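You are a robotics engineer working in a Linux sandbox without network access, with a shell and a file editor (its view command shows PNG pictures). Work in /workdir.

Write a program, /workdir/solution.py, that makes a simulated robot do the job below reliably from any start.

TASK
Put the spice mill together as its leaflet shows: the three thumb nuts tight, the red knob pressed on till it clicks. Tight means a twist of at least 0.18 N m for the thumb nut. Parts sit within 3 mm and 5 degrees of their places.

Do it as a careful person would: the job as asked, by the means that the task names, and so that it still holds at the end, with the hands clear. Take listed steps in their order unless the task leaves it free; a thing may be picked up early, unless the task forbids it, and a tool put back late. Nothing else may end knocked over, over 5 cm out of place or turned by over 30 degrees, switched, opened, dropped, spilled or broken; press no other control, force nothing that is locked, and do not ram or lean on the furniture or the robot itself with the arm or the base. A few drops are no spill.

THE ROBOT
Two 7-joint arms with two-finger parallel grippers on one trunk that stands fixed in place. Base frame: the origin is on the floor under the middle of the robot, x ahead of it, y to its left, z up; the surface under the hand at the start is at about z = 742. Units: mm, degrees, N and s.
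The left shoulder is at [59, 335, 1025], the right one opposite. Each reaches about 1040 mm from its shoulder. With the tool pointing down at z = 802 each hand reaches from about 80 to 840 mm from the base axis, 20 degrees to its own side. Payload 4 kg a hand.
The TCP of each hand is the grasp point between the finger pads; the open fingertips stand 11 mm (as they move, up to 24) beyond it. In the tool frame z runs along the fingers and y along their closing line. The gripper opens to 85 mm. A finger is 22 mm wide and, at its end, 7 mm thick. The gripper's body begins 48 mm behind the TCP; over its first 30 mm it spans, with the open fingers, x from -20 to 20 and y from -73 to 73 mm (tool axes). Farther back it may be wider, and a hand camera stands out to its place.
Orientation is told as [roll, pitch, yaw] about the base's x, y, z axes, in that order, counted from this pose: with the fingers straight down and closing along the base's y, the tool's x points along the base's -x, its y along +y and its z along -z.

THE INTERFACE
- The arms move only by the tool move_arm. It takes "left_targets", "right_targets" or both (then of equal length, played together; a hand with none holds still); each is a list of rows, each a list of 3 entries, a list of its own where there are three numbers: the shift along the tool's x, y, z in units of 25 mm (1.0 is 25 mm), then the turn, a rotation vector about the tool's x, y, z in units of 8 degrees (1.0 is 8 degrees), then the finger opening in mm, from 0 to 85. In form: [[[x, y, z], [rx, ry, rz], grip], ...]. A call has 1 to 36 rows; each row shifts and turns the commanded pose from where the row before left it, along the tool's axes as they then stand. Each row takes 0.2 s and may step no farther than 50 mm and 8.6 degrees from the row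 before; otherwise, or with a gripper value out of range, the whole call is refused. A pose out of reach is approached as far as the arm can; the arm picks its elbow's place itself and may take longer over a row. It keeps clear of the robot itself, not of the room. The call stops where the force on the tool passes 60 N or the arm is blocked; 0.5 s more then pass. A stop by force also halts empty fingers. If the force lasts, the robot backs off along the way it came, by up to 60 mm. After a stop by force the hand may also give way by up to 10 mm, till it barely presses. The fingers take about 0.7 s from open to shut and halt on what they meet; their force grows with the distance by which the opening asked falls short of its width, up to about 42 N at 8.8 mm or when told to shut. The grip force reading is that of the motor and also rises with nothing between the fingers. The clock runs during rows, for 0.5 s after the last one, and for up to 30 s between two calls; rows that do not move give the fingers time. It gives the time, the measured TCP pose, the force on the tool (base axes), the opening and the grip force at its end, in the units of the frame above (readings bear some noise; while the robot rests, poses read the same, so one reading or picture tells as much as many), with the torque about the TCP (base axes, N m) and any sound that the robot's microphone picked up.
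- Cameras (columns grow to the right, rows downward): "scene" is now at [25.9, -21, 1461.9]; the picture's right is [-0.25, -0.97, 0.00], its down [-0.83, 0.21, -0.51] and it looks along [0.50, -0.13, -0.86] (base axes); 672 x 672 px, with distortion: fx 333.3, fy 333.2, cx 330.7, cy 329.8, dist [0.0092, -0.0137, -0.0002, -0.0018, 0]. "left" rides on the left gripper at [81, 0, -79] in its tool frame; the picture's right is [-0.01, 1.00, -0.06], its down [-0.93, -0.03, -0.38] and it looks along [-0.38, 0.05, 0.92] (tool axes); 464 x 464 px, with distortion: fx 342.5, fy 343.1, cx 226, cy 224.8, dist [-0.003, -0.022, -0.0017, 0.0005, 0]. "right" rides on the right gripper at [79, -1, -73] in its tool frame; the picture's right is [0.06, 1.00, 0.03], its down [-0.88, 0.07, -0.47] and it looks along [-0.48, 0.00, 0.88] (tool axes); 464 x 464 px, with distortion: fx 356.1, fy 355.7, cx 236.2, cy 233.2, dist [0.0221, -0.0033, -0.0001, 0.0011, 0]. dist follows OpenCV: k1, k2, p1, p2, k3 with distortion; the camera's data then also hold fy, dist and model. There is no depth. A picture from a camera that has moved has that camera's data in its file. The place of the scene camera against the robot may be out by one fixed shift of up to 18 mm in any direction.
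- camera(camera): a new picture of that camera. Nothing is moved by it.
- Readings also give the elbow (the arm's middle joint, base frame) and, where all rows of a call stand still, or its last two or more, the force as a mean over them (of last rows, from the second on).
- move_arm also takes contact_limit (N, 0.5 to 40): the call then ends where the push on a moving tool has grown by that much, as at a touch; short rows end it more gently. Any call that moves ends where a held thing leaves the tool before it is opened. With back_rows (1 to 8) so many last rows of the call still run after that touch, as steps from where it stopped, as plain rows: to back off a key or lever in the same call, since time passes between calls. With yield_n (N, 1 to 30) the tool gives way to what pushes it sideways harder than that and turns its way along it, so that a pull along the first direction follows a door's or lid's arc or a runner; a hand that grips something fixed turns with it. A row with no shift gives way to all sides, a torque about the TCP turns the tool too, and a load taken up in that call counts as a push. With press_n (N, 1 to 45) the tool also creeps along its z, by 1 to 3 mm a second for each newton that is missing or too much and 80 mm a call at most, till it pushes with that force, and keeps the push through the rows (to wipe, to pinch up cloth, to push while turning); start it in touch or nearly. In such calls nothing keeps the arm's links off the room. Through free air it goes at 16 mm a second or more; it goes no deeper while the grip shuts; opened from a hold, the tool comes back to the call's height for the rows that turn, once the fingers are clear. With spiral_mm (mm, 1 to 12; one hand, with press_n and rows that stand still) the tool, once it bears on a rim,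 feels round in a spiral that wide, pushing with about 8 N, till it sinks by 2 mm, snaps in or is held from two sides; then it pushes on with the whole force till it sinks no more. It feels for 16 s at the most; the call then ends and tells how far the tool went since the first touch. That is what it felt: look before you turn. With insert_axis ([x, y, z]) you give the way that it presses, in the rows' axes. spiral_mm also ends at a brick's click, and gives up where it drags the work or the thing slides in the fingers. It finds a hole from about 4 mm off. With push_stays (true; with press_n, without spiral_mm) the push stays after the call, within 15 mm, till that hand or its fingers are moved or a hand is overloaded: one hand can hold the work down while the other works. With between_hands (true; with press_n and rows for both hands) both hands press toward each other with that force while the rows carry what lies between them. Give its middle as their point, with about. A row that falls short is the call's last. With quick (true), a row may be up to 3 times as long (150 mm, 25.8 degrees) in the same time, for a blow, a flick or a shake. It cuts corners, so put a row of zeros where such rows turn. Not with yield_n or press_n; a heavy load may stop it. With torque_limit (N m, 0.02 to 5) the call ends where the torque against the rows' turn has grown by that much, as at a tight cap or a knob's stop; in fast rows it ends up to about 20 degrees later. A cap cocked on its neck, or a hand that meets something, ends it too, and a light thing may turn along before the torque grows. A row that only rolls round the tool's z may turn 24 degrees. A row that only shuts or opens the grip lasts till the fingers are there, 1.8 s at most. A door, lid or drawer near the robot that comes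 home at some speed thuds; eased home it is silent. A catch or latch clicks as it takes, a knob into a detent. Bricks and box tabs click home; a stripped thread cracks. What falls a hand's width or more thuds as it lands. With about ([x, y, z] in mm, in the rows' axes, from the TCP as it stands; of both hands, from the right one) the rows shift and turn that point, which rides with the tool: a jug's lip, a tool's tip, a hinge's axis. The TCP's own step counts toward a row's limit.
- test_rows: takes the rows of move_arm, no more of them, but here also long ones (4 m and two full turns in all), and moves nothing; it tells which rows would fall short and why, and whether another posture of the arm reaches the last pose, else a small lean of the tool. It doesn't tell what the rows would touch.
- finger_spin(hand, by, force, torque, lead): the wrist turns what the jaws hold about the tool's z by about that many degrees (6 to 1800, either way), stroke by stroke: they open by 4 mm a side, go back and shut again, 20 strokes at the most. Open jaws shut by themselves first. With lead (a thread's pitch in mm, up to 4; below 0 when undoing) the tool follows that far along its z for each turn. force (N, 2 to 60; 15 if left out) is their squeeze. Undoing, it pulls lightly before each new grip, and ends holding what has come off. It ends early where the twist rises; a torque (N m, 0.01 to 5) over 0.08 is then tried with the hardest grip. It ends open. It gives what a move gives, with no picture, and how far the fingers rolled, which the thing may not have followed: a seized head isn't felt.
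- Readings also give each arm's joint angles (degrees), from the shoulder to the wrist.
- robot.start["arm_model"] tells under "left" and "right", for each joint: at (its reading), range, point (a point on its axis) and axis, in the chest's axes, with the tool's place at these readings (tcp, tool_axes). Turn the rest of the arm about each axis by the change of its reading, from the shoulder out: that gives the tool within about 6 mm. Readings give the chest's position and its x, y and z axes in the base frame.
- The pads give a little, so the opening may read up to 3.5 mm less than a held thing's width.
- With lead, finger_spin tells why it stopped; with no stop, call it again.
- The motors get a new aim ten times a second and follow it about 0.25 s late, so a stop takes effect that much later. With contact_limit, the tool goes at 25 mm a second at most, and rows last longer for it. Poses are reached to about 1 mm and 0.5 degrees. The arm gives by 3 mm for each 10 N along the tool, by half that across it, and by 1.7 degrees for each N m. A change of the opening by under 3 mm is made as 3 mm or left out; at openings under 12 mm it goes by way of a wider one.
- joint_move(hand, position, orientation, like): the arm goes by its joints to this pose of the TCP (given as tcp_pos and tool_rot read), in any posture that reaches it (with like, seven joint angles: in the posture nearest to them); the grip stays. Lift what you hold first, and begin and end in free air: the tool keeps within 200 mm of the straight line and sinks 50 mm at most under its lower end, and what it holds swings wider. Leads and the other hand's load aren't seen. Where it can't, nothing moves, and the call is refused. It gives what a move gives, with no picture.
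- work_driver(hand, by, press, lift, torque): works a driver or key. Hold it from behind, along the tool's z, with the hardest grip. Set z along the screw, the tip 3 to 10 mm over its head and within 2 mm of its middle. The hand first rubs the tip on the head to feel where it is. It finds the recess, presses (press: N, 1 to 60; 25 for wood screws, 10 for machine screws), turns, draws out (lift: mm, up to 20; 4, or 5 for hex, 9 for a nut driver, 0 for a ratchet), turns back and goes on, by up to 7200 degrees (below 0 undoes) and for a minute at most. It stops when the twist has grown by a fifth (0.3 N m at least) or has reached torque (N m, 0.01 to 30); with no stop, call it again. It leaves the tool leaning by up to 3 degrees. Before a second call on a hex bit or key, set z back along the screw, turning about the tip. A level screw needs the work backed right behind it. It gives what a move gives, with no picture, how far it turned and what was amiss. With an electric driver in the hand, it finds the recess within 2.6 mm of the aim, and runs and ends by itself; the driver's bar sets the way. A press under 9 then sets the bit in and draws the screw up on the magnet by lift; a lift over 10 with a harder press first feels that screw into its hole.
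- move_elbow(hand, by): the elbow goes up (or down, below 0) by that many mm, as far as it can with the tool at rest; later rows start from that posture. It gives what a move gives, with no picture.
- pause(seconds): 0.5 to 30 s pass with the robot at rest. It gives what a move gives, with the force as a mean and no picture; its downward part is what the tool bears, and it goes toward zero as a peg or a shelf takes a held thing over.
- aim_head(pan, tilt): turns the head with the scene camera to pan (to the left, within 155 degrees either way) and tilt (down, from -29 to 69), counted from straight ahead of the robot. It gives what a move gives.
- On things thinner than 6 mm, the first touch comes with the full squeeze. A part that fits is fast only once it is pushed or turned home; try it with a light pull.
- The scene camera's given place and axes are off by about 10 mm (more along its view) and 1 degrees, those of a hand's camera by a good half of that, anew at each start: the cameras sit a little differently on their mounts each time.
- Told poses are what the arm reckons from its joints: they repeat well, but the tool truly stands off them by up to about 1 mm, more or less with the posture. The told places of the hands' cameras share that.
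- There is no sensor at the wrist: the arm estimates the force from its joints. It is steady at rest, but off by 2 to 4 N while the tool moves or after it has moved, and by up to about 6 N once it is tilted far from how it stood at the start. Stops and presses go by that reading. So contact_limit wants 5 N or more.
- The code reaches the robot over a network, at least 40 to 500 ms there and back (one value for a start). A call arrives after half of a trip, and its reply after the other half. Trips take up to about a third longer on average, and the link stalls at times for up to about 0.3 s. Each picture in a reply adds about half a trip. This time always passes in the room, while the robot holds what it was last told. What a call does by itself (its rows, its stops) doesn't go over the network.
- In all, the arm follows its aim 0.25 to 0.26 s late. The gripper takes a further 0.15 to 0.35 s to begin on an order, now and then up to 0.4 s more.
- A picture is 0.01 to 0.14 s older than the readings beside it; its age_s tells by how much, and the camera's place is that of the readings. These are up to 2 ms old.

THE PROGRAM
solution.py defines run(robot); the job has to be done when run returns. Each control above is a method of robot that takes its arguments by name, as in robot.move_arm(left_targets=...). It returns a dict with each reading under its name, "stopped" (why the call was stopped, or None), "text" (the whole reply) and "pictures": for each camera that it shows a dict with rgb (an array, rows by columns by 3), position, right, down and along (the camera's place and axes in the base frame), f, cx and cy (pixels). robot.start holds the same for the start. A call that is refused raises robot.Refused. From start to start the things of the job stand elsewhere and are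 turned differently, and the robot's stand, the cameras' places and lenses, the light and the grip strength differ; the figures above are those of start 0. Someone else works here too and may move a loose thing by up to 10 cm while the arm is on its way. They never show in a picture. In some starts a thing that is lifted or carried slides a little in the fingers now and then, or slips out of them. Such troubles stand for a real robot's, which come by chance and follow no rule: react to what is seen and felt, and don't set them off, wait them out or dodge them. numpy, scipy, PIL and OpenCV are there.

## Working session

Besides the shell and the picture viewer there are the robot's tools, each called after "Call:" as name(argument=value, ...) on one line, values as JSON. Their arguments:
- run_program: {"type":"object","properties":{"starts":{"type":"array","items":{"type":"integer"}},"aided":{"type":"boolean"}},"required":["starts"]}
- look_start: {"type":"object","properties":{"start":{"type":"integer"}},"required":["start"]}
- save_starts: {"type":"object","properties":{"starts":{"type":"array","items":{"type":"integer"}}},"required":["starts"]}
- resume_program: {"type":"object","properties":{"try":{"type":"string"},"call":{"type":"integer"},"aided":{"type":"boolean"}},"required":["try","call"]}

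Start 0 reads:
time: 0.0
left_tcp_pos: [502.6, 206.6, 1052.2]
left_tool_rot: [0.0, 0.0, 0.0]
left_force: [0.0, 0.0, 0.0]
left_torque: [0.0, 0.0, 0.0]
left_opening: 85.1
left_grip_force: 0.0
left_joint angles: [-10.9, 26.4, -42.3, 78.3, 17.6, 81.9, 149.2]
left_elbow: [238.0, 372.0, 1403.8]
right_tcp_pos: [429.7, -165.3, 1066.9]
right_tool_rot: [0.0, -0.1, 0.0]
right_force: [0.0, 0.0, 0.0]
right_torque: [0.0, 0.0, 0.0]
right_opening: 85.1
right_grip_force: 0.0
right_joint angles: [-5.5, 17.2, -39.8, 86.6, 11.1, 80.2, 145.0]
right_elbow: [179.0, -348.0, 1427.9]
chest position: [0.1, -0.0, 1024.8]
chest axes: [[1.0, 0.0002, 0.0], [-0.0002, 1.0, 0.0], [0.0, 0.0, 1.0]]
head pan, tilt: [-14.4, 59.2]
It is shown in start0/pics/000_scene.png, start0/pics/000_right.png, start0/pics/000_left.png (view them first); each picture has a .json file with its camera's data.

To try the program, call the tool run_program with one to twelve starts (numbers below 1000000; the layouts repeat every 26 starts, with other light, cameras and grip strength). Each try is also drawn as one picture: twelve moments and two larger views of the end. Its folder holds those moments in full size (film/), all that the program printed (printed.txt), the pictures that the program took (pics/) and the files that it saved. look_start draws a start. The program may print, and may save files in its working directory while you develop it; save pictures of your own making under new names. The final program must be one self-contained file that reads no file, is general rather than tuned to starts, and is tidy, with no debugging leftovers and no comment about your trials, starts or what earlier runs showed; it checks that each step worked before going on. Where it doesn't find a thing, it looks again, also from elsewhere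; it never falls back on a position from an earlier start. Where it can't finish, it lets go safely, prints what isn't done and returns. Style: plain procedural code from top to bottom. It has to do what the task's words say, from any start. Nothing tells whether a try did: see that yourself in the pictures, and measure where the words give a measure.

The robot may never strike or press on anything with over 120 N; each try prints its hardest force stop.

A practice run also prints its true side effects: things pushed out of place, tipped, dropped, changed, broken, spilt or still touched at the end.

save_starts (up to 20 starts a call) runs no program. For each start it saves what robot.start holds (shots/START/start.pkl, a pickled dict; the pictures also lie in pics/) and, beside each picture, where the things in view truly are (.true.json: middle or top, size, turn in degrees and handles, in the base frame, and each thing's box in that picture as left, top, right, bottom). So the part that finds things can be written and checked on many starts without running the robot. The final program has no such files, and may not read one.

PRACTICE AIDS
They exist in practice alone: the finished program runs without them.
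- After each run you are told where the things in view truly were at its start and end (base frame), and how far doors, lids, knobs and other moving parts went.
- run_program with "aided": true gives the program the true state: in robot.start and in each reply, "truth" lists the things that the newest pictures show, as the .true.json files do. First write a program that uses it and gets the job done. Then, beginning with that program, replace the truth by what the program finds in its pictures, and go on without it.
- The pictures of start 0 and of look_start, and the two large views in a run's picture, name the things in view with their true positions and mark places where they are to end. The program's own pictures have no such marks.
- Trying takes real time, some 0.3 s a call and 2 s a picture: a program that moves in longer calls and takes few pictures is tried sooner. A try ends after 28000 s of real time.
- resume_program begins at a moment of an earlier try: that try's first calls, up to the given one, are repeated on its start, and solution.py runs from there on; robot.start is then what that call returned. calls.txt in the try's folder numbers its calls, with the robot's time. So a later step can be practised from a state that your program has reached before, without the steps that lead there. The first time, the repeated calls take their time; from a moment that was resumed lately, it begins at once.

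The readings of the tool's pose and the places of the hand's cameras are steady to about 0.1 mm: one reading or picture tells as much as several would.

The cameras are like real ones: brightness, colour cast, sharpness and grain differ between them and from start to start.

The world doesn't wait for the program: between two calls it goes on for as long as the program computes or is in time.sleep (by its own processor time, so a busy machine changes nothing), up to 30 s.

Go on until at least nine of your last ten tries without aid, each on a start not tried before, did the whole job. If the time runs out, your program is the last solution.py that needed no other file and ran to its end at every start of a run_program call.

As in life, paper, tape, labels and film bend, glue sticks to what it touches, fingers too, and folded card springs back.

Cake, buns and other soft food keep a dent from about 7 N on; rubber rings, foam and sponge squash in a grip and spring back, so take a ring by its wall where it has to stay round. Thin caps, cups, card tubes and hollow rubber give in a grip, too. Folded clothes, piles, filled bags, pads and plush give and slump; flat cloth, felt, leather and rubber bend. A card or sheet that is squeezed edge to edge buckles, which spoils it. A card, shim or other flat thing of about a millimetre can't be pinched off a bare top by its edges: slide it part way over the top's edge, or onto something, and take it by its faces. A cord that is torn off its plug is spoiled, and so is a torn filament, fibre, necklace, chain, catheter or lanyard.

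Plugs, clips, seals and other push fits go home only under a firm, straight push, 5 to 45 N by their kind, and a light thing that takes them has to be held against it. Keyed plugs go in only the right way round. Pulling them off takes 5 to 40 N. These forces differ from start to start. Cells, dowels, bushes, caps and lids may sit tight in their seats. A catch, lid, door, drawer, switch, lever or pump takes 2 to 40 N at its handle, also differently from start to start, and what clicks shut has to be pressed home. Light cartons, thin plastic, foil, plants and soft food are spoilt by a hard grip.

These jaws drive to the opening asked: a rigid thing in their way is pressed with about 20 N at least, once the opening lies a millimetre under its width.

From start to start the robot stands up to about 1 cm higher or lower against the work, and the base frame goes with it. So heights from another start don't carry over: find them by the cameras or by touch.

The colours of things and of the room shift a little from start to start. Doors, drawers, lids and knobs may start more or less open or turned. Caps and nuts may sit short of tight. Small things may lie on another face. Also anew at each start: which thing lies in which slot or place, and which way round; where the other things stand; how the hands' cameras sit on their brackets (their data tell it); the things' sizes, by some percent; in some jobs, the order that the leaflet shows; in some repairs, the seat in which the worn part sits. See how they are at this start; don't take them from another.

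```bash
cd /workdir; ls -laR . | head -50; cat start0/pics/*.json; nproc; python3 -V
```

```text
.:
total 16
drwxr-xr-x  4 agent agent 4096 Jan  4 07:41 .
drwxr-xr-x 22 root  root  4096 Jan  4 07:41 ..
drwxr-xr-x  2 agent agent 4096 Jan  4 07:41 pics
drwxr-xr-x  3 agent agent 4096 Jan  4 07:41 start0

./pics:
total 8
drwxr-xr-x 2 agent agent 4096 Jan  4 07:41 .
drwxr-xr-x 4 agent agent 4096 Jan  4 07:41 ..

./start0:
total 12
drwxr-xr-x 3 agent agent 4096 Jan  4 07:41 .
drwxr-xr-x 4 agent agent 4096 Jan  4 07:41 ..
drwxr-xr-x 2 agent agent 4096 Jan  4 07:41 pics

./start0/pics:
total 1192
drwxr-xr-x 2 agent agent   4096 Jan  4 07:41 .
drwxr-xr-x 3 agent agent   4096 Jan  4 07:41 ..
-rw-r--r-- 1 agent agent    274 Jan  1  1970 000_left.json
-rw-r--r-- 1 agent agent 308067 Jan  1  1970 000_left.png
-rw-r--r-- 1 agent agent    275 Jan  1  1970 000_right.json
-rw-r--r-- 1 agent agent 329980 Jan  1  1970 000_right.png
-rw-r--r-- 1 agent agent    276 Jan  1  1970 000_scene.json
-rw-r--r-- 1 agent agent 555798 Jan  1  1970 000_scene.png
{"position": [422.7, 206.9, 1132.9], "right": [0.0068, 0.9982, 0.0601], "down": [0.9262, -0.0289, 0.3759], "along": [0.3769, 0.0531, -0.9247], "f": 342.5, "cx": 226.0, "cy": 224.8, "fy": 343.1, "dist": [-0.003, -0.022, -0.0017, 0.0005, 0], "model": "radial", "age_s": 0.107}{"position": [350.9, -166.4, 1139.7], "right": [-0.0647, 0.9975, -0.0301], "down": [0.8769, 0.0713, 0.4754], "along": [0.4763, 0.0043, -0.8792], "f": 356.1, "cx": 236.2, "cy": 233.2, "fy": 355.7, "dist": [0.0221, -0.0033, -0.0001, 0.0011, 0], "model": "radial", "age_s": 0.1}{"position": [25.9, -21.0, 1461.9], "right": [-0.2482, -0.9687, 0.0], "down": [-0.8319, 0.2132, -0.5124], "along": [0.4964, -0.1272, -0.8587], "f": 333.3, "cx": 330.7, "cy": 329.8, "fy": 333.2, "dist": [0.0092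, -0.0137, -0.0002, -0.0018, 0], "model": "radial", "age_s": 0.081}2
Python 3.13.15
```

View /workdir/start0/pics/000_scene.png

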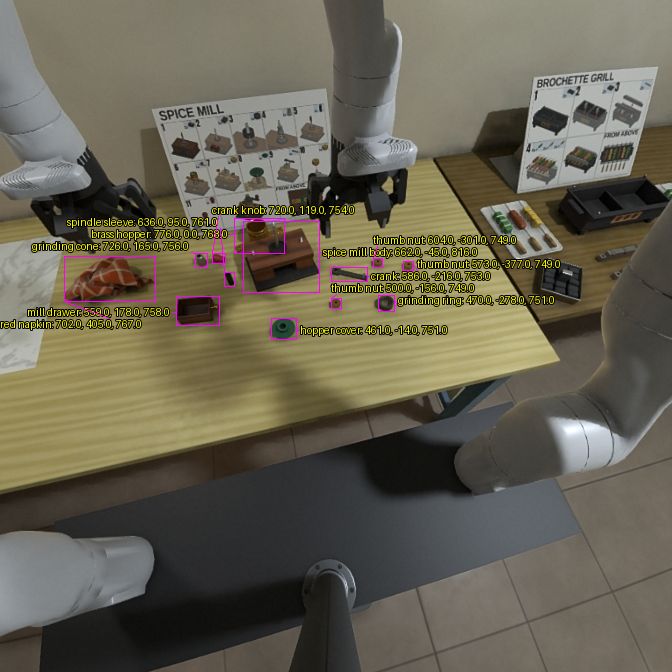

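View /workdir/start0/pics/000_right.png

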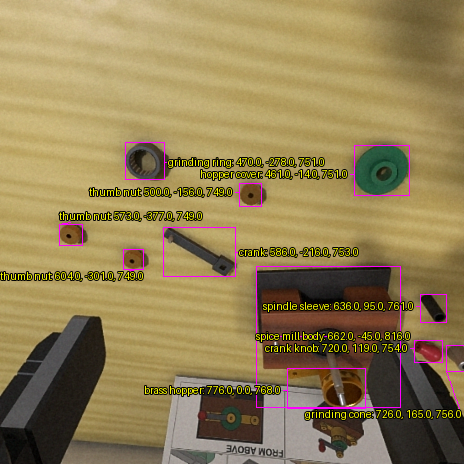

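View /workdir/start0/pics/000_left.png

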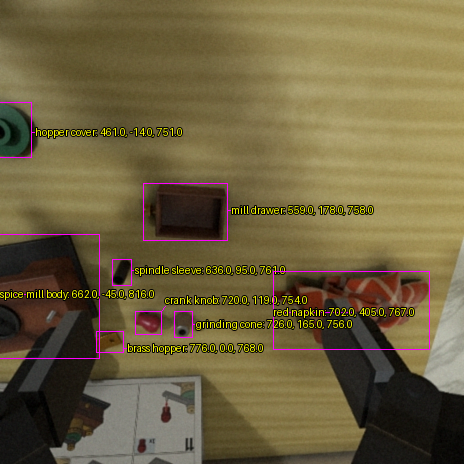

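Call:
save_starts(starts=[0,1,2,3,4,5,6,7,8,9,10,11,12])

```text
shots/0: start.pkl, pics/000_scene.true.json, pics/000_right.true.json, pics/000_left.true.json
shots/1: start.pkl, pics/000_scene.true.json, pics/000_right.true.json, pics/000_left.true.json
shots/2: start.pkl, pics/000_scene.true.json, pics/000_right.true.json, pics/000_left.true.json
shots/3: start.pkl, pics/000_scene.true.json, pics/000_right.true.json, pics/000_left.true.json
shots/4: start.pkl, pics/000_scene.true.json, pics/000_right.true.json, pics/000_left.true.json
shots/5: start.pkl, pics/000_scene.true.json, pics/000_right.true.json, pics/000_left.true.json
shots/6: start.pkl, pics/000_scene.true.json, pics/000_right.true.json, pics/000_left.true.json
shots/7: start.pkl, pics/000_scene.true.json, pics/000_right.true.json, pics/000_left.true.json
shots/8: start.pkl, pics/000_scene.true.json, pics/000_right.true.json, pics/000_left.true.json
shots/9: start.pkl, pics/000_scene.true.json, pics/000_right.true.json, pics/000_left.true.json
shots/10: start.pkl, pics/000_scene.true.json, pics/000_right.true.json, pics/000_left.true.json
shots/11: start.pkl, pics/000_scene.true.json, pics/000_right.true.json, pics/000_left.true.json
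shots/12: start.pkl, pics/000_scene.true.json, pics/000_right.true.json, pics/000_left.true.json
```

Call:
look_start(start=0)

```text
time: 0.0
left_tcp_pos: [502.6, 206.6, 1052.2]
left_tool_rot: [0.0, 0.0, 0.0]
left_force: [0.0, 0.0, 0.0]
left_torque: [0.0, 0.0, 0.0]
left_opening: 85.1
left_grip_force: 0.0
left_joint angles: [-10.9, 26.4, -42.3, 78.3, 17.6, 81.9, 149.2]
left_elbow: [238.0, 372.0, 1403.8]
right_tcp_pos: [429.7, -165.3, 1066.9]
right_tool_rot: [0.0, -0.1, 0.0]
right_force: [0.0, 0.0, 0.0]
right_torque: [0.0, 0.0, 0.0]
right_opening: 85.1
right_grip_force: 0.0
right_joint angles: [-5.5, 17.2, -39.8, 86.6, 11.1, 80.2, 145.0]
right_elbow: [179.0, -348.0, 1427.9]
chest position: [0.1, -0.0, 1024.8]
chest axes: [[1.0, 0.0002, 0.0], [-0.0002, 1.0, 0.0], [0.0, 0.0, 1.0]]
head pan, tilt: [-14.4, 59.2]
pictures: runs/002_start0/pics/000_scene.png, runs/002_start0/pics/000_right.png, runs/002_start0/pics/000_left.png
```

```bash
cd /workdir; ls shots/0 shots/0/pics; cat shots/0/pics/000_scene.true.json; echo; python3 -c "
import pickle
d=pickle.load(open('shots/0/start.pkl','rb'))
for k,v in d.items():
    if k!='pictures': print(k, v)
for k,v in d['pictures'].items():
    print(k,{a:(b if a!='rgb' else b.shape) for a,b in v.items()})
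"; pip list 2>/dev/null; free -g
```

```text
shots/0:
pics
start.pkl

shots/0/pics:
000_left.json
000_left.png
000_left.true.json
000_right.json
000_right.png
000_right.true.json
000_scene.json
000_scene.png
000_scene.true.json
{"time_s": 0.0, "things": [{"name": "spice mill body", "centre": [662.0, -45.0, 816.0], "size": [174.0, 126.0, 149.0], "yaw": -82.0, "tilt": 0, "foot_top_z": [742.0, 891.0], "box": [243, 221, 319, 292]}, {"name": "mill drawer", "centre": [559.0, 178.0, 758.0], "size": [56.0, 95.0, 33.0], "yaw": -6.0, "tilt": 0, "foot_top_z": [742.0, 775.0], "box": [176, 296, 219, 325]}, {"name": "grinding ring", "centre": [470.0, -278.0, 751.0], "size": [39.0, 39.0, 17.0], "yaw": -78.0, "tilt": 0, "foot_top_z": [742.0, 759.0], "box": [378, 295, 394, 311]}, {"name": "grinding cone", "centre": [726.0, 165.0, 756.0], "size": [26.0, 26.0, 29.0], "yaw": 158.0, "tilt": 0, "foot_top_z": [742.0, 771.0], "box": [195, 253, 207, 267]}, {"name": "brass hopper", "centre": [776.0, 0.0, 768.0], "size": [151.0, 57.0, 53.0], "yaw": 109.0, "tilt": 0, "foot_top_z": [742.0, 795.0], "box": [234, 218, 284, 253]}, {"name": "spindle sleeve", "centre": [636.0, 95.0, 761.0], "size": [15.0, 15.0, 38.0], "yaw": 107.0, "tilt": 0, "foot_top_z": [742.0, 780.0], "box": [224, 272, 234, 286]}, {"name": "hopper cover", "centre": [461.0, -14.0, 751.0], "size": [57.0, 57.0, 18.0], "yaw": -44.0, "tilt": 0, "foot_top_z": [742.0, 760.0], "box": [271, 318, 296, 339]}, {"name": "crank", "centre": [586.0, -216.0, 753.0], "size": [98.0, 21.0, 21.0], "yaw": -121.0, "tilt": 0, "foot_top_z": [742.0, 763.0], "box": [331, 267, 367, 281]}, {"name": "thumb nut", "centre": [604.0, -301.0, 749.0], "size": [25.0, 25.0, 14.0], "yaw": 150.0, "tilt": 0, "foot_top_z": [742.0, 755.0], "box": [373, 258, 382, 267]}, {"name":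 "thumb nut", "centre": [500.0, -156.0, 749.0], "size": [25.0, 25.0, 14.0], "yaw": -10.0, "tilt": 0, "foot_top_z": [742.0, 755.0], "box": [331, 298, 341, 308]}, {"name": "thumb nut", "centre": [573.0, -377.0, 749.0], "size": [25.0, 25.0, 14.0], "yaw": -157.0, "tilt": 0, "foot_top_z": [742.0, 755.0], "box": [403, 261, 413, 270]}, {"name": "crank knob", "centre": [720.0, 119.0, 754.0], "size": [25.0, 25.0, 32.0], "yaw": -111.0, "tilt": 81, "foot_top_z": [739.0, 769.0], "box": [212, 253, 225, 263]}, {"name": "red napkin", "centre": [702.0, 405.0, 767.0], "corners": [[679.0, 504.0, 748.0], [686.0, 292.0, 742.0], [748.0, 355.0, 787.0], [750.0, 496.0, 743.0]], "top_z": 805.0, "own_corners": [[750.0, 496.0, 743.0], [680.0, 435.0, 742.0], [686.0, 292.0, 742.0], [756.0, 444.0, 742.0]], "lies_open": 0.17, "box": [64, 256, 155, 301]}]}
stopped None
text time: 0.0
left_tcp_pos: [502.6, 206.6, 1052.2]
left_tool_rot: [0.0, 0.0, 0.0]
left_force: [0.0, 0.0, 0.0]
left_torque: [0.0, 0.0, 0.0]
left_opening: 85.1
left_grip_force: 0.0
left_joint angles: [-10.9, 26.4, -42.3, 78.3, 17.6, 81.9, 149.2]
left_elbow: [238.0, 372.0, 1403.8]
right_tcp_pos: [429.7, -165.3, 1066.9]
right_tool_rot: [0.0, -0.1, 0.0]
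right_force: [0.0, 0.0, 0.0]
right_torque: [0.0, 0.0, 0.0]
right_opening: 85.1
right_grip_force: 0.0
right_joint angles: [-5.5, 17.2, -39.8, 86.6, 11.1, 80.2, 145.0]
right_elbow: [179.0, -348.0, 1427.9]
chest position: [0.1, -0.0, 1024.8]
chest axes: [[1.0, 0.0002, 0.0], [-0.0002, 1.0, 0.0], [0.0, 0.0, 1.0]]
head pan, tilt: [-14.4, 59.2]
time 0.0
left_tcp_pos [502.6, 206.6, 1052.2]
left_tool_rot [0.0, 0.0, 0.0]
left_force [0.0, 0.0, 0.0]
left_torque [0.0, 0.0, 0.0]
left_opening 85.1
left_grip_force 0.0
left_joint angles [-10.9, 26.4, -42.3, 78.3, 17.6, 81.9, 149.2]
left_elbow [238.0, 372.0, 1403.8]
right_tcp_pos [429.7, -165.3, 1066.9]
right_tool_rot [0.0, -0.1, 0.0]
right_force [0.0, 0.0, 0.0]
right_torque [0.0, 0.0, 0.0]
right_opening 85.1
right_grip_force 0.0
right_joint angles [-5.5, 17.2, -39.8, 86.6, 11.1, 80.2, 145.0]
right_elbow [179.0, -348.0, 1427.9]
chest position [0.1, -0.0, 1024.8]
chest axes [[1.0, 0.0002, 0.0], [-0.0002, 1.0, 0.0], [0.0, 0.0, 1.0]]
head pan, tilt [-14.4, 59.2]
arm_model {'left': {'at': [-10.9, 26.35, -42.28, 78.31, 17.56, 81.94, 149.17], 'range': [[-175.0, 175.0], [-126.0, 126.0], [-175.0, 175.0], [2.0, 145.0], [-175.0, 175.0], [-117.0, 117.0], [-175.0, 175.0]], 'point': [[60.0, 330.0, -128.4], [59.0, 335.3, 0.0], [149.5, 359.2, 188.5], [238.3, 371.5, 378.9], [412.7, 260.4, 351.7], [502.7, 206.6, 336.8], [502.6, 206.4, 169.4]], 'axis': [[0.0, 0.0, -1.0], [-0.1891, 0.982, 0.0], [0.4359, 0.0839, 0.8961], [0.452, 0.8405, -0.2986], [0.8504, -0.5071, -0.1401], [0.5122, 0.8589, 0.0002], [0.0003, 0.0001, -1.0]], 'slides': [False, False, False, False, False, False, False], 'tcp': [502.7, 206.4, 27.3], 'tool_axes': [[-1.0, -0.0003, -0.0003], [-0.0003, 1.0, 0.0001], [0.0003, 0.0001, -1.0]]}, 'right': {'at': [-5.5, 17.15, -39.84, 86.55, 11.08, 80.24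, 144.99], 'range': [[-175.0, 175.0], [-126.0, 126.0], [-175.0, 175.0], [2.0, 145.0], [-175.0, 175.0], [-117.0, 117.0], [-175.0, 175.0]], 'point': [[60.0, -330.0, -128.4], [59.5, -335.4, 0.0], [120.6, -347.6, 201.0], [179.0, -348.3, 403.2], [344.0, -225.4, 369.3], [429.4, -165.4, 351.4], [429.5, -165.3, 184.0]], 'axis': [[0.0, 0.0, 1.0], [0.0958, 0.9954, 0.0], [-0.2936, 0.0282, -0.9555], [-0.5358, 0.8229, 0.1889], [-0.8079, -0.5647, 0.1686], [-0.573, 0.8196, -0.0006], [-0.001, 0.0, 1.0]], 'slides': [False, False, False, False, False, False, False], 'tcp': [429.6, -165.3, 41.9], 'tool_axes': [[-1.0, 0.0009, -0.001], [0.0009, 1.0, 0.0], [0.001, 0.0, -1.0]]}}
scene {'position': array([  25.9,  -21. , 1461.9]), 'right': array([-0.2482, -0.9687,  0.    ]), 'down': array([-0.8319,  0.2132, -0.5124]), 'along': array([ 0.4964, -0.1272, -0.8587]), 'f': 333.3, 'cx': 330.7, 'cy': 329.8, 'fy': 333.2, 'dist': array([ 0.0092, -0.0137, -0.0002, -0.0018,  0.    ]), 'model': 'radial', 'age_s': 0.081, 'rgb': (672, 672, 3)}
right {'position': array([ 350.9, -166.4, 1139.7]), 'right': array([-0.0647,  0.9975, -0.0301]), 'down': array([0.8769, 0.0713, 0.4754]), 'along': array([ 0.4763,  0.0043, -0.8792]), 'f': 356.1, 'cx': 236.2, 'cy': 233.2, 'fy': 355.7, 'dist': array([ 0.0221, -0.0033, -0.0001,  0.0011,  0.    ]), 'model': 'radial', 'age_s': 0.1, 'rgb': (464, 464, 3)}
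left {'position': array([ 422.7,  206.9, 1132.9]), 'right': array([0.0068, 0.9982, 0.0601]), 'down': array([ 0.9262, -0.0289,  0.3759]), 'along': array([ 0.3769,  0.0531, -0.9247]), 'f': 342.5, 'cx': 226.0, 'cy': 224.8, 'fy': 343.1, 'dist': array([-0.003 , -0.022 , -0.0017,  0.0005,  0.    ]), 'model': 'radial', 'age_s': 0.107, 'rgb': (464, 464, 3)}
               total        used        free      shared  buff/cache   available
Mem:               3           0           3           0           0           3
Swap:              0           0           0
```

View /workdir/shots/0/pics/000_scene.png

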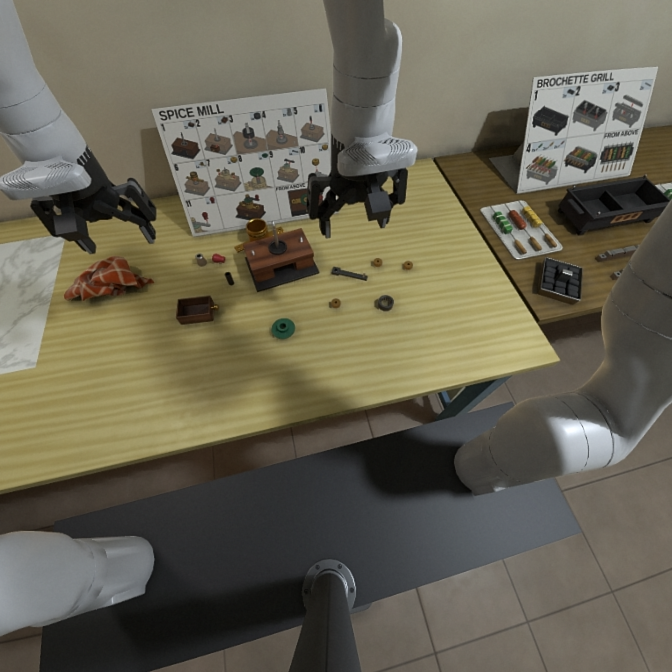

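```bash
cd /workdir; mkdir -p tmp; cat > tmp/mont.py <<'E'
import sys, cv2, numpy as np
def mont(files, out, cols=3, crop=None, scale=1.0):
    ims=[]
    for f in files:
        im=cv2.imread(f) if isinstance(f,str) else f
        if crop: im=im[crop[1]:crop[3],crop[0]:crop[2]]
        if scale!=1: im=cv2.resize(im,None,fx=scale,fy=scale,interpolation=cv2.INTER_CUBIC if scale>1 else cv2.INTER_AREA)
        ims.append(im)
    h=max(i.shape[0] for i in ims); w=max(i.shape[1] for i in ims)
    rows=(len(ims)+cols-1)//cols
    M=np.zeros((rows*h,cols*w,3),np.uint8)
    for k,i in enumerate(ims):
        M[k//cols*h:k//cols*h+i.shape[0],k%cols*w:k%cols*w+i.shape[1]]=i
    cv2.imwrite(out,M)
if __name__=='__main__':
    mont(sys.argv[4:],sys.argv[1],int(sys.argv[2]),None,float(sys.argv[3]))
E
python3 -c "
import sys; sys.path.insert(0,'tmp')
from mont import mont
mont([f'shots/{i}/pics/000_scene.png' for i in range(1,7)],'tmp/m1.png',2,(0,0,672,450))
mont([f'shots/{i}/pics/000_scene.png' for i in range(7,13)],'tmp/m2.png',2,(0,0,672,450))
"
python3 - <<'E'
import json
for i in range(13):
    T={}
    for c in ['scene','left','right']:
        for t in json.load(open(f'/workdir/shots/{i}/pics/000_{c}.true.json'))['things']:
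            T[(t['name'],tuple(t['centre']))]=t
    print('--',i)
    for t in T.values(): print('  ',t['name'],t['centre'],t.get('size'),t.get('yaw'),t.get('tilt'),t.get('foot_top_z'),[k for k in t if k not in('name','centre','size','yaw','tilt','foot_top_z','box')])
E
python3 -c "
import numpy,scipy,cv2,PIL;print(numpy.__version__,scipy.__version__,cv2.__version__,PIL.__version__)
import pkgutil; print([m.name for m in pkgutil.iter_modules() if 'site-packages' in str(m.module_finder)])"; which gcc g++ cc clang
```

```text
-- 0
   spice mill body [662.0, -45.0, 816.0] [174.0, 126.0, 149.0] -82.0 0 [742.0, 891.0] []
   mill drawer [559.0, 178.0, 758.0] [56.0, 95.0, 33.0] -6.0 0 [742.0, 775.0] []
   grinding ring [470.0, -278.0, 751.0] [39.0, 39.0, 17.0] -78.0 0 [742.0, 759.0] []
   grinding cone [726.0, 165.0, 756.0] [26.0, 26.0, 29.0] 158.0 0 [742.0, 771.0] []
   brass hopper [776.0, 0.0, 768.0] [151.0, 57.0, 53.0] 109.0 0 [742.0, 795.0] []
   spindle sleeve [636.0, 95.0, 761.0] [15.0, 15.0, 38.0] 107.0 0 [742.0, 780.0] []
   hopper cover [461.0, -14.0, 751.0] [57.0, 57.0, 18.0] -44.0 0 [742.0, 760.0] []
   crank [586.0, -216.0, 753.0] [98.0, 21.0, 21.0] -121.0 0 [742.0, 763.0] []
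   thumb nut [604.0, -301.0, 749.0] [25.0, 25.0, 14.0] 150.0 0 [742.0, 755.0] []
   thumb nut [500.0, -156.0, 749.0] [25.0, 25.0, 14.0] -10.0 0 [742.0, 755.0] []
   thumb nut [573.0, -377.0, 749.0] [25.0, 25.0, 14.0] -157.0 0 [742.0, 755.0] []
   crank knob [720.0, 119.0, 754.0] [25.0, 25.0, 32.0] -111.0 81 [739.0, 769.0] []
   red napkin [702.0, 405.0, 767.0] None None None None ['corners', 'top_z', 'own_corners', 'lies_open']
-- 1
   spice mill body [720.0, 88.0, 810.0] [166.0, 120.0, 142.0] 2.0 0 [739.0, 881.0] []
   mill drawer [587.0, 338.0, 754.0] [54.0, 91.0, 31.0] 105.0 0 [739.0, 770.0] []
   grinding ring [613.0, -322.0, 747.0] [37.0, 37.0, 17.0] -21.0 0 [739.0, 755.0] []
   grinding cone [450.0, 28.0, 753.0] [25.0, 25.0, 28.0] -68.0 0 [739.0, 766.0] []
   brass hopper [713.0, -89.0, 764.0] [144.0, 54.0, 51.0] -4.0 0 [739.0, 789.0] []
   spindle sleeve [672.0, 194.0, 757.0] [15.0, 15.0, 37.0] -34.0 0 [739.0, 775.0] []
   hopper cover [628.0, 245.0, 747.0] [54.0, 54.0, 18.0] 134.0 0 [739.0, 756.0] []
   crank [532.0, -149.0, 749.0] [93.0, 20.0, 20.0] -140.0 0 [739.0, 759.0] []
   thumb nut [657.0, -260.0, 745.0] [24.0, 24.0, 13.0] 12.0 0 [739.0, 752.0] []
   thumb nut [764.0, -157.0, 745.0] [24.0, 24.0, 13.0] 30.0 0 [739.0, 752.0] []
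   thumb nut [537.0, 55.0, 745.0] [24.0, 24.0, 13.0] -77.0 0 [739.0, 752.0] []
   crank knob [767.0, 209.0, 750.0] [24.0, 24.0, 31.0] 14.0 81 [736.0, 764.0] []
-- 2
   spice mill body [484.0, 118.0, 813.0] [192.0, 138.0, 164.0] -4.0 0 [731.0, 895.0] []
   mill drawer [616.0, 307.0, 749.0] [62.0, 104.0, 36.0] 81.0 0 [731.0, 767.0] []
   grinding ring [753.0, -245.0, 740.0] [43.0, 43.0, 19.0] 74.0 0 [731.0, 750.0] []
   grinding cone [653.0, 95.0, 747.0] [28.0, 28.0, 32.0] -151.0 0 [731.0, 763.0] []
   brass hopper [567.0, -223.0, 760.0] [166.0, 63.0, 59.0] -172.0 0 [731.0, 789.0] []
   spindle sleeve [825.0, 60.0, 752.0] [17.0, 17.0, 42.0] 70.0 0 [731.0, 773.0] []
   hopper cover [706.0, -36.0, 741.0] [63.0, 63.0, 20.0] -29.0 0 [731.0, 751.0] []
   crank [732.0, 198.0, 742.0] [108.0, 23.0, 23.0] -44.0 0 [731.0, 754.0] []
   thumb nut [607.0, -59.0, 738.0] [28.0, 28.0, 15.0] 50.0 0 [731.0, 746.0] []
   thumb nut [640.0, -93.0, 738.0] [28.0, 28.0, 15.0] 49.0 0 [731.0, 746.0] []
   thumb nut [516.0, -84.0, 738.0] [28.0, 28.0, 15.0] -39.0 0 [731.0, 746.0] []
   crank knob [714.0, 322.0, 743.0] [28.0, 28.0, 36.0] -143.0 81 [727.0, 760.0] []
-- 3
   spice mill body [518.0, 89.0, 816.0] [186.0, 134.0, 159.0] 4.0 0 [736.0, 895.0] []
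   mill drawer [504.0, 333.0, 754.0] [60.0, 101.0, 35.0] 71.0 0 [736.0, 771.0] []
   grinding ring [546.0, -121.0, 745.0] [41.0, 41.0, 19.0] 72.0 0 [736.0, 755.0] []
   grinding cone [551.0, 201.0, 751.0] [27.0, 27.0, 31.0] -172.0 0 [736.0, 767.0] []
   brass hopper [733.0, -67.0, 764.0] [161.0, 61.0, 57.0] 54.0 0 [736.0, 793.0] []
   spindle sleeve [772.0, 78.0, 757.0] [17.0, 17.0, 41.0] -73.0 0 [736.0, 777.0] []
   hopper cover [754.0, 170.0, 746.0] [61.0, 61.0, 20.0] 97.0 0 [736.0, 756.0] []
   crank [605.0, -58.0, 747.0] [104.0, 23.0, 23.0] 121.0 0 [736.0, 759.0] []
   thumb nut [781.0, -246.0, 743.0] [27.0, 27.0, 14.0] 105.0 0 [736.0, 750.0] []
   thumb nut [631.0, -202.0, 743.0] [27.0, 27.0, 14.0] 64.0 0 [736.0, 750.0] []
   thumb nut [601.0, 354.0, 743.0] [27.0, 27.0, 14.0] -172.0 0 [736.0, 750.0] []
   crank knob [769.0, 276.0, 749.0] [27.0, 27.0, 35.0] 40.0 81 [732.0, 765.0] []
-- 4
   spice mill body [477.0, -76.0, 820.0] [170.0, 123.0, 146.0] -176.0 0 [747.0, 893.0] []
   mill drawer [439.0, 53.0, 763.0] [55.0, 93.0, 32.0] 101.0 0 [747.0, 779.0] []
   grinding ring [535.0, -357.0, 755.0] [38.0, 38.0, 17.0] 141.0 0 [747.0, 764.0] []
   grinding cone [717.0, 125.0, 761.0] [25.0, 25.0, 28.0] 7.0 0 [747.0, 775.0] []
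   brass hopper [622.0, -362.0, 773.0] [147.0, 56.0, 52.0] 60.0 0 [747.0, 799.0] []
   spindle sleeve [656.0, -219.0, 766.0] [15.0, 15.0, 38.0] 116.0 0 [747.0, 785.0] []
   hopper cover [572.0, 164.0, 756.0] [56.0, 56.0, 18.0] 155.0 0 [747.0, 765.0] []
   crank [448.0, -292.0, 757.0] [95.0, 21.0, 21.0] -155.0 0 [747.0, 768.0] []
   thumb nut [729.0, -128.0, 754.0] [25.0, 25.0, 13.0] -94.0 0 [747.0, 760.0] []
   thumb nut [505.0, -194.0, 754.0] [25.0, 25.0, 13.0] -49.0 0 [747.0, 760.0] []
   thumb nut [599.0, -149.0, 754.0] [25.0, 25.0, 13.0] -128.0 0 [747.0, 760.0] []
   crank knob [475.0, 151.0, 758.0] [25.0, 25.0, 32.0] -69.0 81 [744.0, 773.0] []
   red napkin [648.0, 316.0, 772.0] None None None None ['corners', 'top_z', 'own_corners', 'lies_open']
-- 5
   spice mill body [687.0, -89.0, 827.0] [184.0, 133.0, 158.0] 81.0 0 [748.0, 905.0] []
   mill drawer [606.0, 121.0, 765.0] [59.0, 100.0, 35.0] -95.0 0 [748.0, 783.0] []
   grinding ring [516.0, -91.0, 757.0] [41.0, 41.0, 18.0] -91.0 0 [748.0, 766.0] []
   grinding cone [797.0, -158.0, 763.0] [27.0, 27.0, 31.0] 119.0 0 [748.0, 779.0] []
   brass hopper [383.0, -212.0, 776.0] [160.0, 60.0, 56.0] -135.0 0 [748.0, 804.0] []
   spindle sleeve [832.0, 38.0, 768.0] [16.0, 16.0, 41.0] 19.0 0 [748.0, 789.0] []
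   hopper cover [720.0, 76.0, 758.0] [60.0, 60.0, 19.0] -136.0 0 [748.0, 767.0] []
   crank [747.0, -365.0, 759.0] [103.0, 23.0, 23.0] 100.0 0 [748.0, 770.0] []
   thumb nut [642.0, -244.0, 755.0] [27.0, 27.0, 14.0] -39.0 0 [748.0, 762.0] []
   thumb nut [575.0, 273.0, 755.0] [27.0, 27.0, 14.0] 118.0 0 [748.0, 762.0] []
   thumb nut [559.0, -282.0, 755.0] [27.0, 27.0, 14.0] 179.0 0 [748.0, 762.0] []
   crank knob [677.0, 207.0, 760.0] [27.0, 27.0, 34.0] -154.0 81 [744.0, 776.0] []
   red napkin [773.0, 358.0, 773.0] None None None None ['corners', 'top_z', 'own_corners', 'lies_open']
-- 6
   spice mill body [630.0, -9.0, 813.0] [184.0, 133.0, 158.0] -86.0 0 [734.0, 892.0] []
   mill drawer [363.0, 261.0, 752.0] [59.0, 100.0, 35.0] -134.0 0 [734.0, 769.0] []
   grinding ring [510.0, 24.0, 744.0] [41.0, 41.0, 18.0] -45.0 0 [734.0, 753.0] []
   grinding cone [544.0, 211.0, 750.0] [27.0, 27.0, 31.0] 52.0 0 [734.0, 765.0] []
   brass hopper [742.0, -271.0, 763.0] [160.0, 60.0, 56.0] -70.0 0 [734.0, 791.0] []
   spindle sleeve [722.0, 164.0, 755.0] [16.0, 16.0, 41.0] 116.0 0 [734.0, 775.0] []
   hopper cover [650.0, 271.0, 744.0] [60.0, 60.0, 19.0] -133.0 0 [734.0, 754.0] []
   crank [753.0, 36.0, 746.0] [103.0, 23.0, 23.0] -78.0 0 [734.0, 757.0] []
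   thumb nut [741.0, -120.0, 742.0] [27.0, 27.0, 14.0] -77.0 0 [734.0, 749.0] []
   thumb nut [479.0, 101.0, 742.0] [27.0, 27.0, 14.0] 160.0 0 [734.0, 749.0] []
   thumb nut [512.0, -46.0, 742.0] [27.0, 27.0, 14.0] -39.0 0 [734.0, 749.0] []
   crank knob [627.0, 191.0, 747.0] [27.0, 27.0, 34.0] 146.0 81 [731.0, 763.0] []
   red napkin [648.0, 442.0, 759.0] None None None None ['corners', 'top_z', 'own_corners', 'lies_open']
-- 7
   spice mill body [705.0, 24.0, 806.0] [175.0, 127.0, 150.0] 165.0 0 [731.0, 881.0] []
   mill drawer [493.0, -44.0, 748.0] [57.0, 96.0, 33.0] -69.0 0 [731.0, 764.0] []
   grinding ring [620.0, -288.0, 740.0] [39.0, 39.0, 18.0] -105.0 0 [731.0, 749.0] []
   grinding cone [680.0, -146.0, 746.0] [26.0, 26.0, 29.0] -172.0 0 [731.0, 760.0] []
   brass hopper [790.0, -285.0, 758.0] [152.0, 58.0, 54.0] -117.0 0 [731.0, 785.0] []
   spindle sleeve [770.0, 111.0, 751.0] [16.0, 16.0, 39.0] -23.0 0 [731.0, 770.0] []
   hopper cover [726.0, 193.0, 740.0] [58.0, 58.0, 19.0] -81.0 0 [731.0, 750.0] []
   crank [501.0, -222.0, 742.0] [98.0, 21.0, 21.0] -68.0 0 [731.0, 753.0] []
   thumb nut [628.0, -226.0, 738.0] [25.0, 25.0, 14.0] -100.0 0 [731.0, 745.0] []
   thumb nut [626.0, -89.0, 738.0] [25.0, 25.0, 14.0] -63.0 0 [731.0, 745.0] []
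   thumb nut [545.0, 177.0, 738.0] [25.0, 25.0, 14.0] -145.0 0 [731.0, 745.0] []
   crank knob [501.0, 63.0, 743.0] [25.0, 25.0, 33.0] 81.0 81 [728.0, 758.0] []
-- 8
   spice mill body [688.0, -131.0, 830.0] [192.0, 139.0, 164.0] -96.0 0 [748.0, 913.0] []
   mill drawer [462.0, 1.0, 766.0] [62.0, 105.0, 36.0] 107.0 0 [748.0, 785.0] []
   grinding ring [819.0, 184.0, 758.0] [43.0, 43.0, 19.0] -97.0 0 [748.0, 768.0] []
   grinding cone [509.0, 172.0, 764.0] [28.0, 28.0, 32.0] 30.0 0 [748.0, 780.0] []
   brass hopper [767.0, -358.0, 778.0] [166.0, 63.0, 59.0] -87.0 0 [748.0, 807.0] []
   spindle sleeve [655.0, 159.0, 770.0] [17.0, 17.0, 42.0] 92.0 0 [748.0, 791.0] []
   hopper cover [537.0, -118.0, 758.0] [63.0, 63.0, 20.0] 81.0 0 [748.0, 769.0] []
   crank [610.0, -285.0, 760.0] [108.0, 23.0, 23.0] -10.0 0 [748.0, 772.0] []
   thumb nut [452.0, -115.0, 756.0] [28.0, 28.0, 15.0] 158.0 0 [748.0, 763.0] []
   thumb nut [612.0, -329.0, 756.0] [28.0, 28.0, 15.0] -95.0 0 [748.0, 763.0] []
   thumb nut [671.0, -509.0, 756.0] [28.0, 28.0, 15.0] 133.0 0 [748.0, 763.0] []
   crank knob [666.0, 69.0, 761.0] [28.0, 28.0, 36.0] 122.0 81 [745.0, 778.0] []
-- 9
   spice mill body [693.0, 35.0, 825.0] [187.0, 135.0, 160.0] -98.0 0 [745.0, 905.0] []
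   mill drawer [820.0, 15.0, 763.0] [60.0, 102.0, 35.0] 174.0 0 [745.0, 781.0] []
   grinding ring [450.0, 337.0, 755.0] [42.0, 42.0, 19.0] -35.0 0 [745.0, 764.0] []
   grinding cone [633.0, 209.0, 761.0] [28.0, 28.0, 31.0] 106.0 0 [745.0, 776.0] []
   brass hopper [703.0, -313.0, 774.0] [162.0, 61.0, 57.0] 138.0 0 [745.0, 802.0] []
   spindle sleeve [515.0, 227.0, 766.0] [17.0, 17.0, 41.0] -29.0 0 [745.0, 787.0] []
   hopper cover [574.0, 278.0, 755.0] [61.0, 61.0, 20.0] 83.0 0 [745.0, 765.0] []
   crank [641.0, -208.0, 757.0] [105.0, 23.0, 23.0] 40.0 0 [745.0, 768.0] []
   thumb nut [590.0, -81.0, 753.0] [27.0, 27.0, 15.0] 58.0 0 [745.0, 760.0] []
   thumb nut [566.0, -295.0, 753.0] [27.0, 27.0, 15.0] -109.0 0 [745.0, 760.0] []
   thumb nut [827.0, -211.0, 753.0] [27.0, 27.0, 15.0] -70.0 0 [745.0, 760.0] []
   crank knob [549.0, 117.0, 758.0] [27.0, 27.0, 35.0] -1.0 81 [742.0, 774.0] []
   red napkin [693.0, 465.0, 770.0] None None None None ['corners', 'top_z', 'own_corners', 'lies_open']
-- 10
   spice mill body [674.0, -140.0, 817.0] [176.0, 127.0, 151.0] 81.0 0 [742.0, 892.0] []
   mill drawer [546.0, 20.0, 758.0] [57.0, 96.0, 33.0] -93.0 0 [742.0, 775.0] []
   grinding ring [629.0, 102.0, 750.0] [39.0, 39.0, 18.0] -93.0 0 [742.0, 759.0] []
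   grinding cone [715.0, 41.0, 756.0] [26.0, 26.0, 29.0] -153.0 0 [742.0, 771.0] []
   brass hopper [650.0, -428.0, 769.0] [153.0, 58.0, 54.0] 14.0 0 [742.0, 795.0] []
   spindle sleeve [749.0, 141.0, 761.0] [16.0, 16.0, 39.0] -11.0 0 [742.0, 781.0] []
   hopper cover [542.0, -177.0, 751.0] [58.0, 58.0, 19.0] -73.0 0 [742.0, 760.0] []
   crank [506.0, -406.0, 752.0] [99.0, 22.0, 22.0] 83.0 0 [742.0, 763.0] []
   thumb nut [631.0, -269.0, 748.0] [25.0, 25.0, 14.0] -44.0 0 [742.0, 755.0] []
   thumb nut [467.0, -301.0, 748.0] [25.0, 25.0, 14.0] -52.0 0 [742.0, 755.0] []
   thumb nut [581.0, -254.0, 748.0] [25.0, 25.0, 14.0] -46.0 0 [742.0, 755.0] []
   crank knob [454.0, -110.0, 753.0] [25.0, 25.0, 33.0] 73.0 81 [738.0, 769.0] []
   red napkin [662.0, 348.0, 766.0] None None None None ['corners', 'top_z', 'own_corners', 'lies_open']
-- 11
   spice mill body [583.0, -21.0, 817.0] [185.0, 133.0, 158.0] 176.0 0 [738.0, 896.0] []
   mill drawer [422.0, 75.0, 755.0] [60.0, 101.0, 35.0] -34.0 0 [738.0, 773.0] []
   grinding ring [632.0, 294.0, 747.0] [41.0, 41.0, 18.0] 141.0 0 [738.0, 756.0] []
   grinding cone [632.0, 107.0, 753.0] [27.0, 27.0, 31.0] 176.0 0 [738.0, 769.0] []
   brass hopper [678.0, -278.0, 766.0] [160.0, 61.0, 56.0] 96.0 0 [738.0, 794.0] []
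   spindle sleeve [690.0, 174.0, 758.0] [16.0, 16.0, 41.0] -116.0 0 [738.0, 779.0] []
   hopper cover [721.0, 120.0, 748.0] [61.0, 61.0, 19.0] -152.0 0 [738.0, 757.0] []
   crank [450.0, -208.0, 749.0] [104.0, 23.0, 23.0] 176.0 0 [738.0, 760.0] []
   thumb nut [740.0, 38.0, 745.0] [27.0, 27.0, 14.0] 144.0 0 [738.0, 752.0] []
   thumb nut [761.0, -117.0, 745.0] [27.0, 27.0, 14.0] 59.0 0 [738.0, 752.0] []
   thumb nut [506.0, -149.0, 745.0] [27.0, 27.0, 14.0] 115.0 0 [738.0, 752.0] []
   crank knob [579.0, 222.0, 750.0] [27.0, 27.0, 34.0] 29.0 81 [734.0, 766.0] []
   red napkin [726.0, 398.0, 762.0] None None None None ['corners', 'top_z', 'own_corners', 'lies_open']
-- 12
   spice mill body [685.0, -140.0, 829.0] [190.0, 137.0, 163.0] -92.0 0 [748.0, 910.0] []
   mill drawer [523.0, 2.0, 766.0] [61.0, 104.0, 36.0] -112.0 0 [748.0, 784.0] []
   grinding ring [409.0, -330.0, 757.0] [42.0, 42.0, 19.0] 169.0 0 [748.0, 767.0] []
   grinding cone [727.0, 60.0, 763.0] [28.0, 28.0, 32.0] 109.0 0 [748.0, 779.0] []
   brass hopper [681.0, -350.0, 777.0] [165.0, 62.0, 58.0] 177.0 0 [748.0, 806.0] []
   spindle sleeve [535.0, 62.0, 769.0] [17.0, 17.0, 42.0] -114.0 0 [748.0, 790.0] []
   hopper cover [677.0, 101.0, 758.0] [62.0, 62.0, 20.0] -97.0 0 [748.0, 768.0] []
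   crank [555.0, -143.0, 759.0] [107.0, 23.0, 23.0] -119.0 0 [748.0, 771.0] []
   thumb nut [627.0, 27.0, 755.0] [27.0, 27.0, 15.0] 56.0 0 [748.0, 762.0] []
   thumb nut [380.0, 38.0, 755.0] [27.0, 27.0, 15.0] -59.0 0 [748.0, 762.0] []
   thumb nut [470.0, -175.0, 755.0] [27.0, 27.0, 15.0] -60.0 0 [748.0, 762.0] []
   crank knob [718.0, 185.0, 760.0] [27.0, 27.0, 35.0] 39.0 81 [744.0, 777.0] []
   red napkin [712.0, 327.0, 772.0] None None None None ['corners', 'top_z', 'own_corners', 'lies_open']
2.3.5 1.16.1 4.12.0 12.3.0
['OpenGL', 'PIL', 'absl', 'etils', 'fsspec', 'glfw', 'importlib_resources', 'mujoco', 'numpy', 'scipy', 'typing_extensions', 'zipp']which: no gcc in (/usr/local/sbin:/usr/local/bin:/usr/sbin:/usr/bin:/sbin:/bin)
which: no g++ in (/usr/local/sbin:/usr/local/bin:/usr/sbin:/usr/bin:/sbin:/bin)
which: no cc in (/usr/local/sbin:/usr/local/bin:/usr/sbin:/usr/bin:/sbin:/bin)
which: no clang in (/usr/local/sbin:/usr/local/bin:/usr/sbin:/usr/bin:/sbin:/bin)
```

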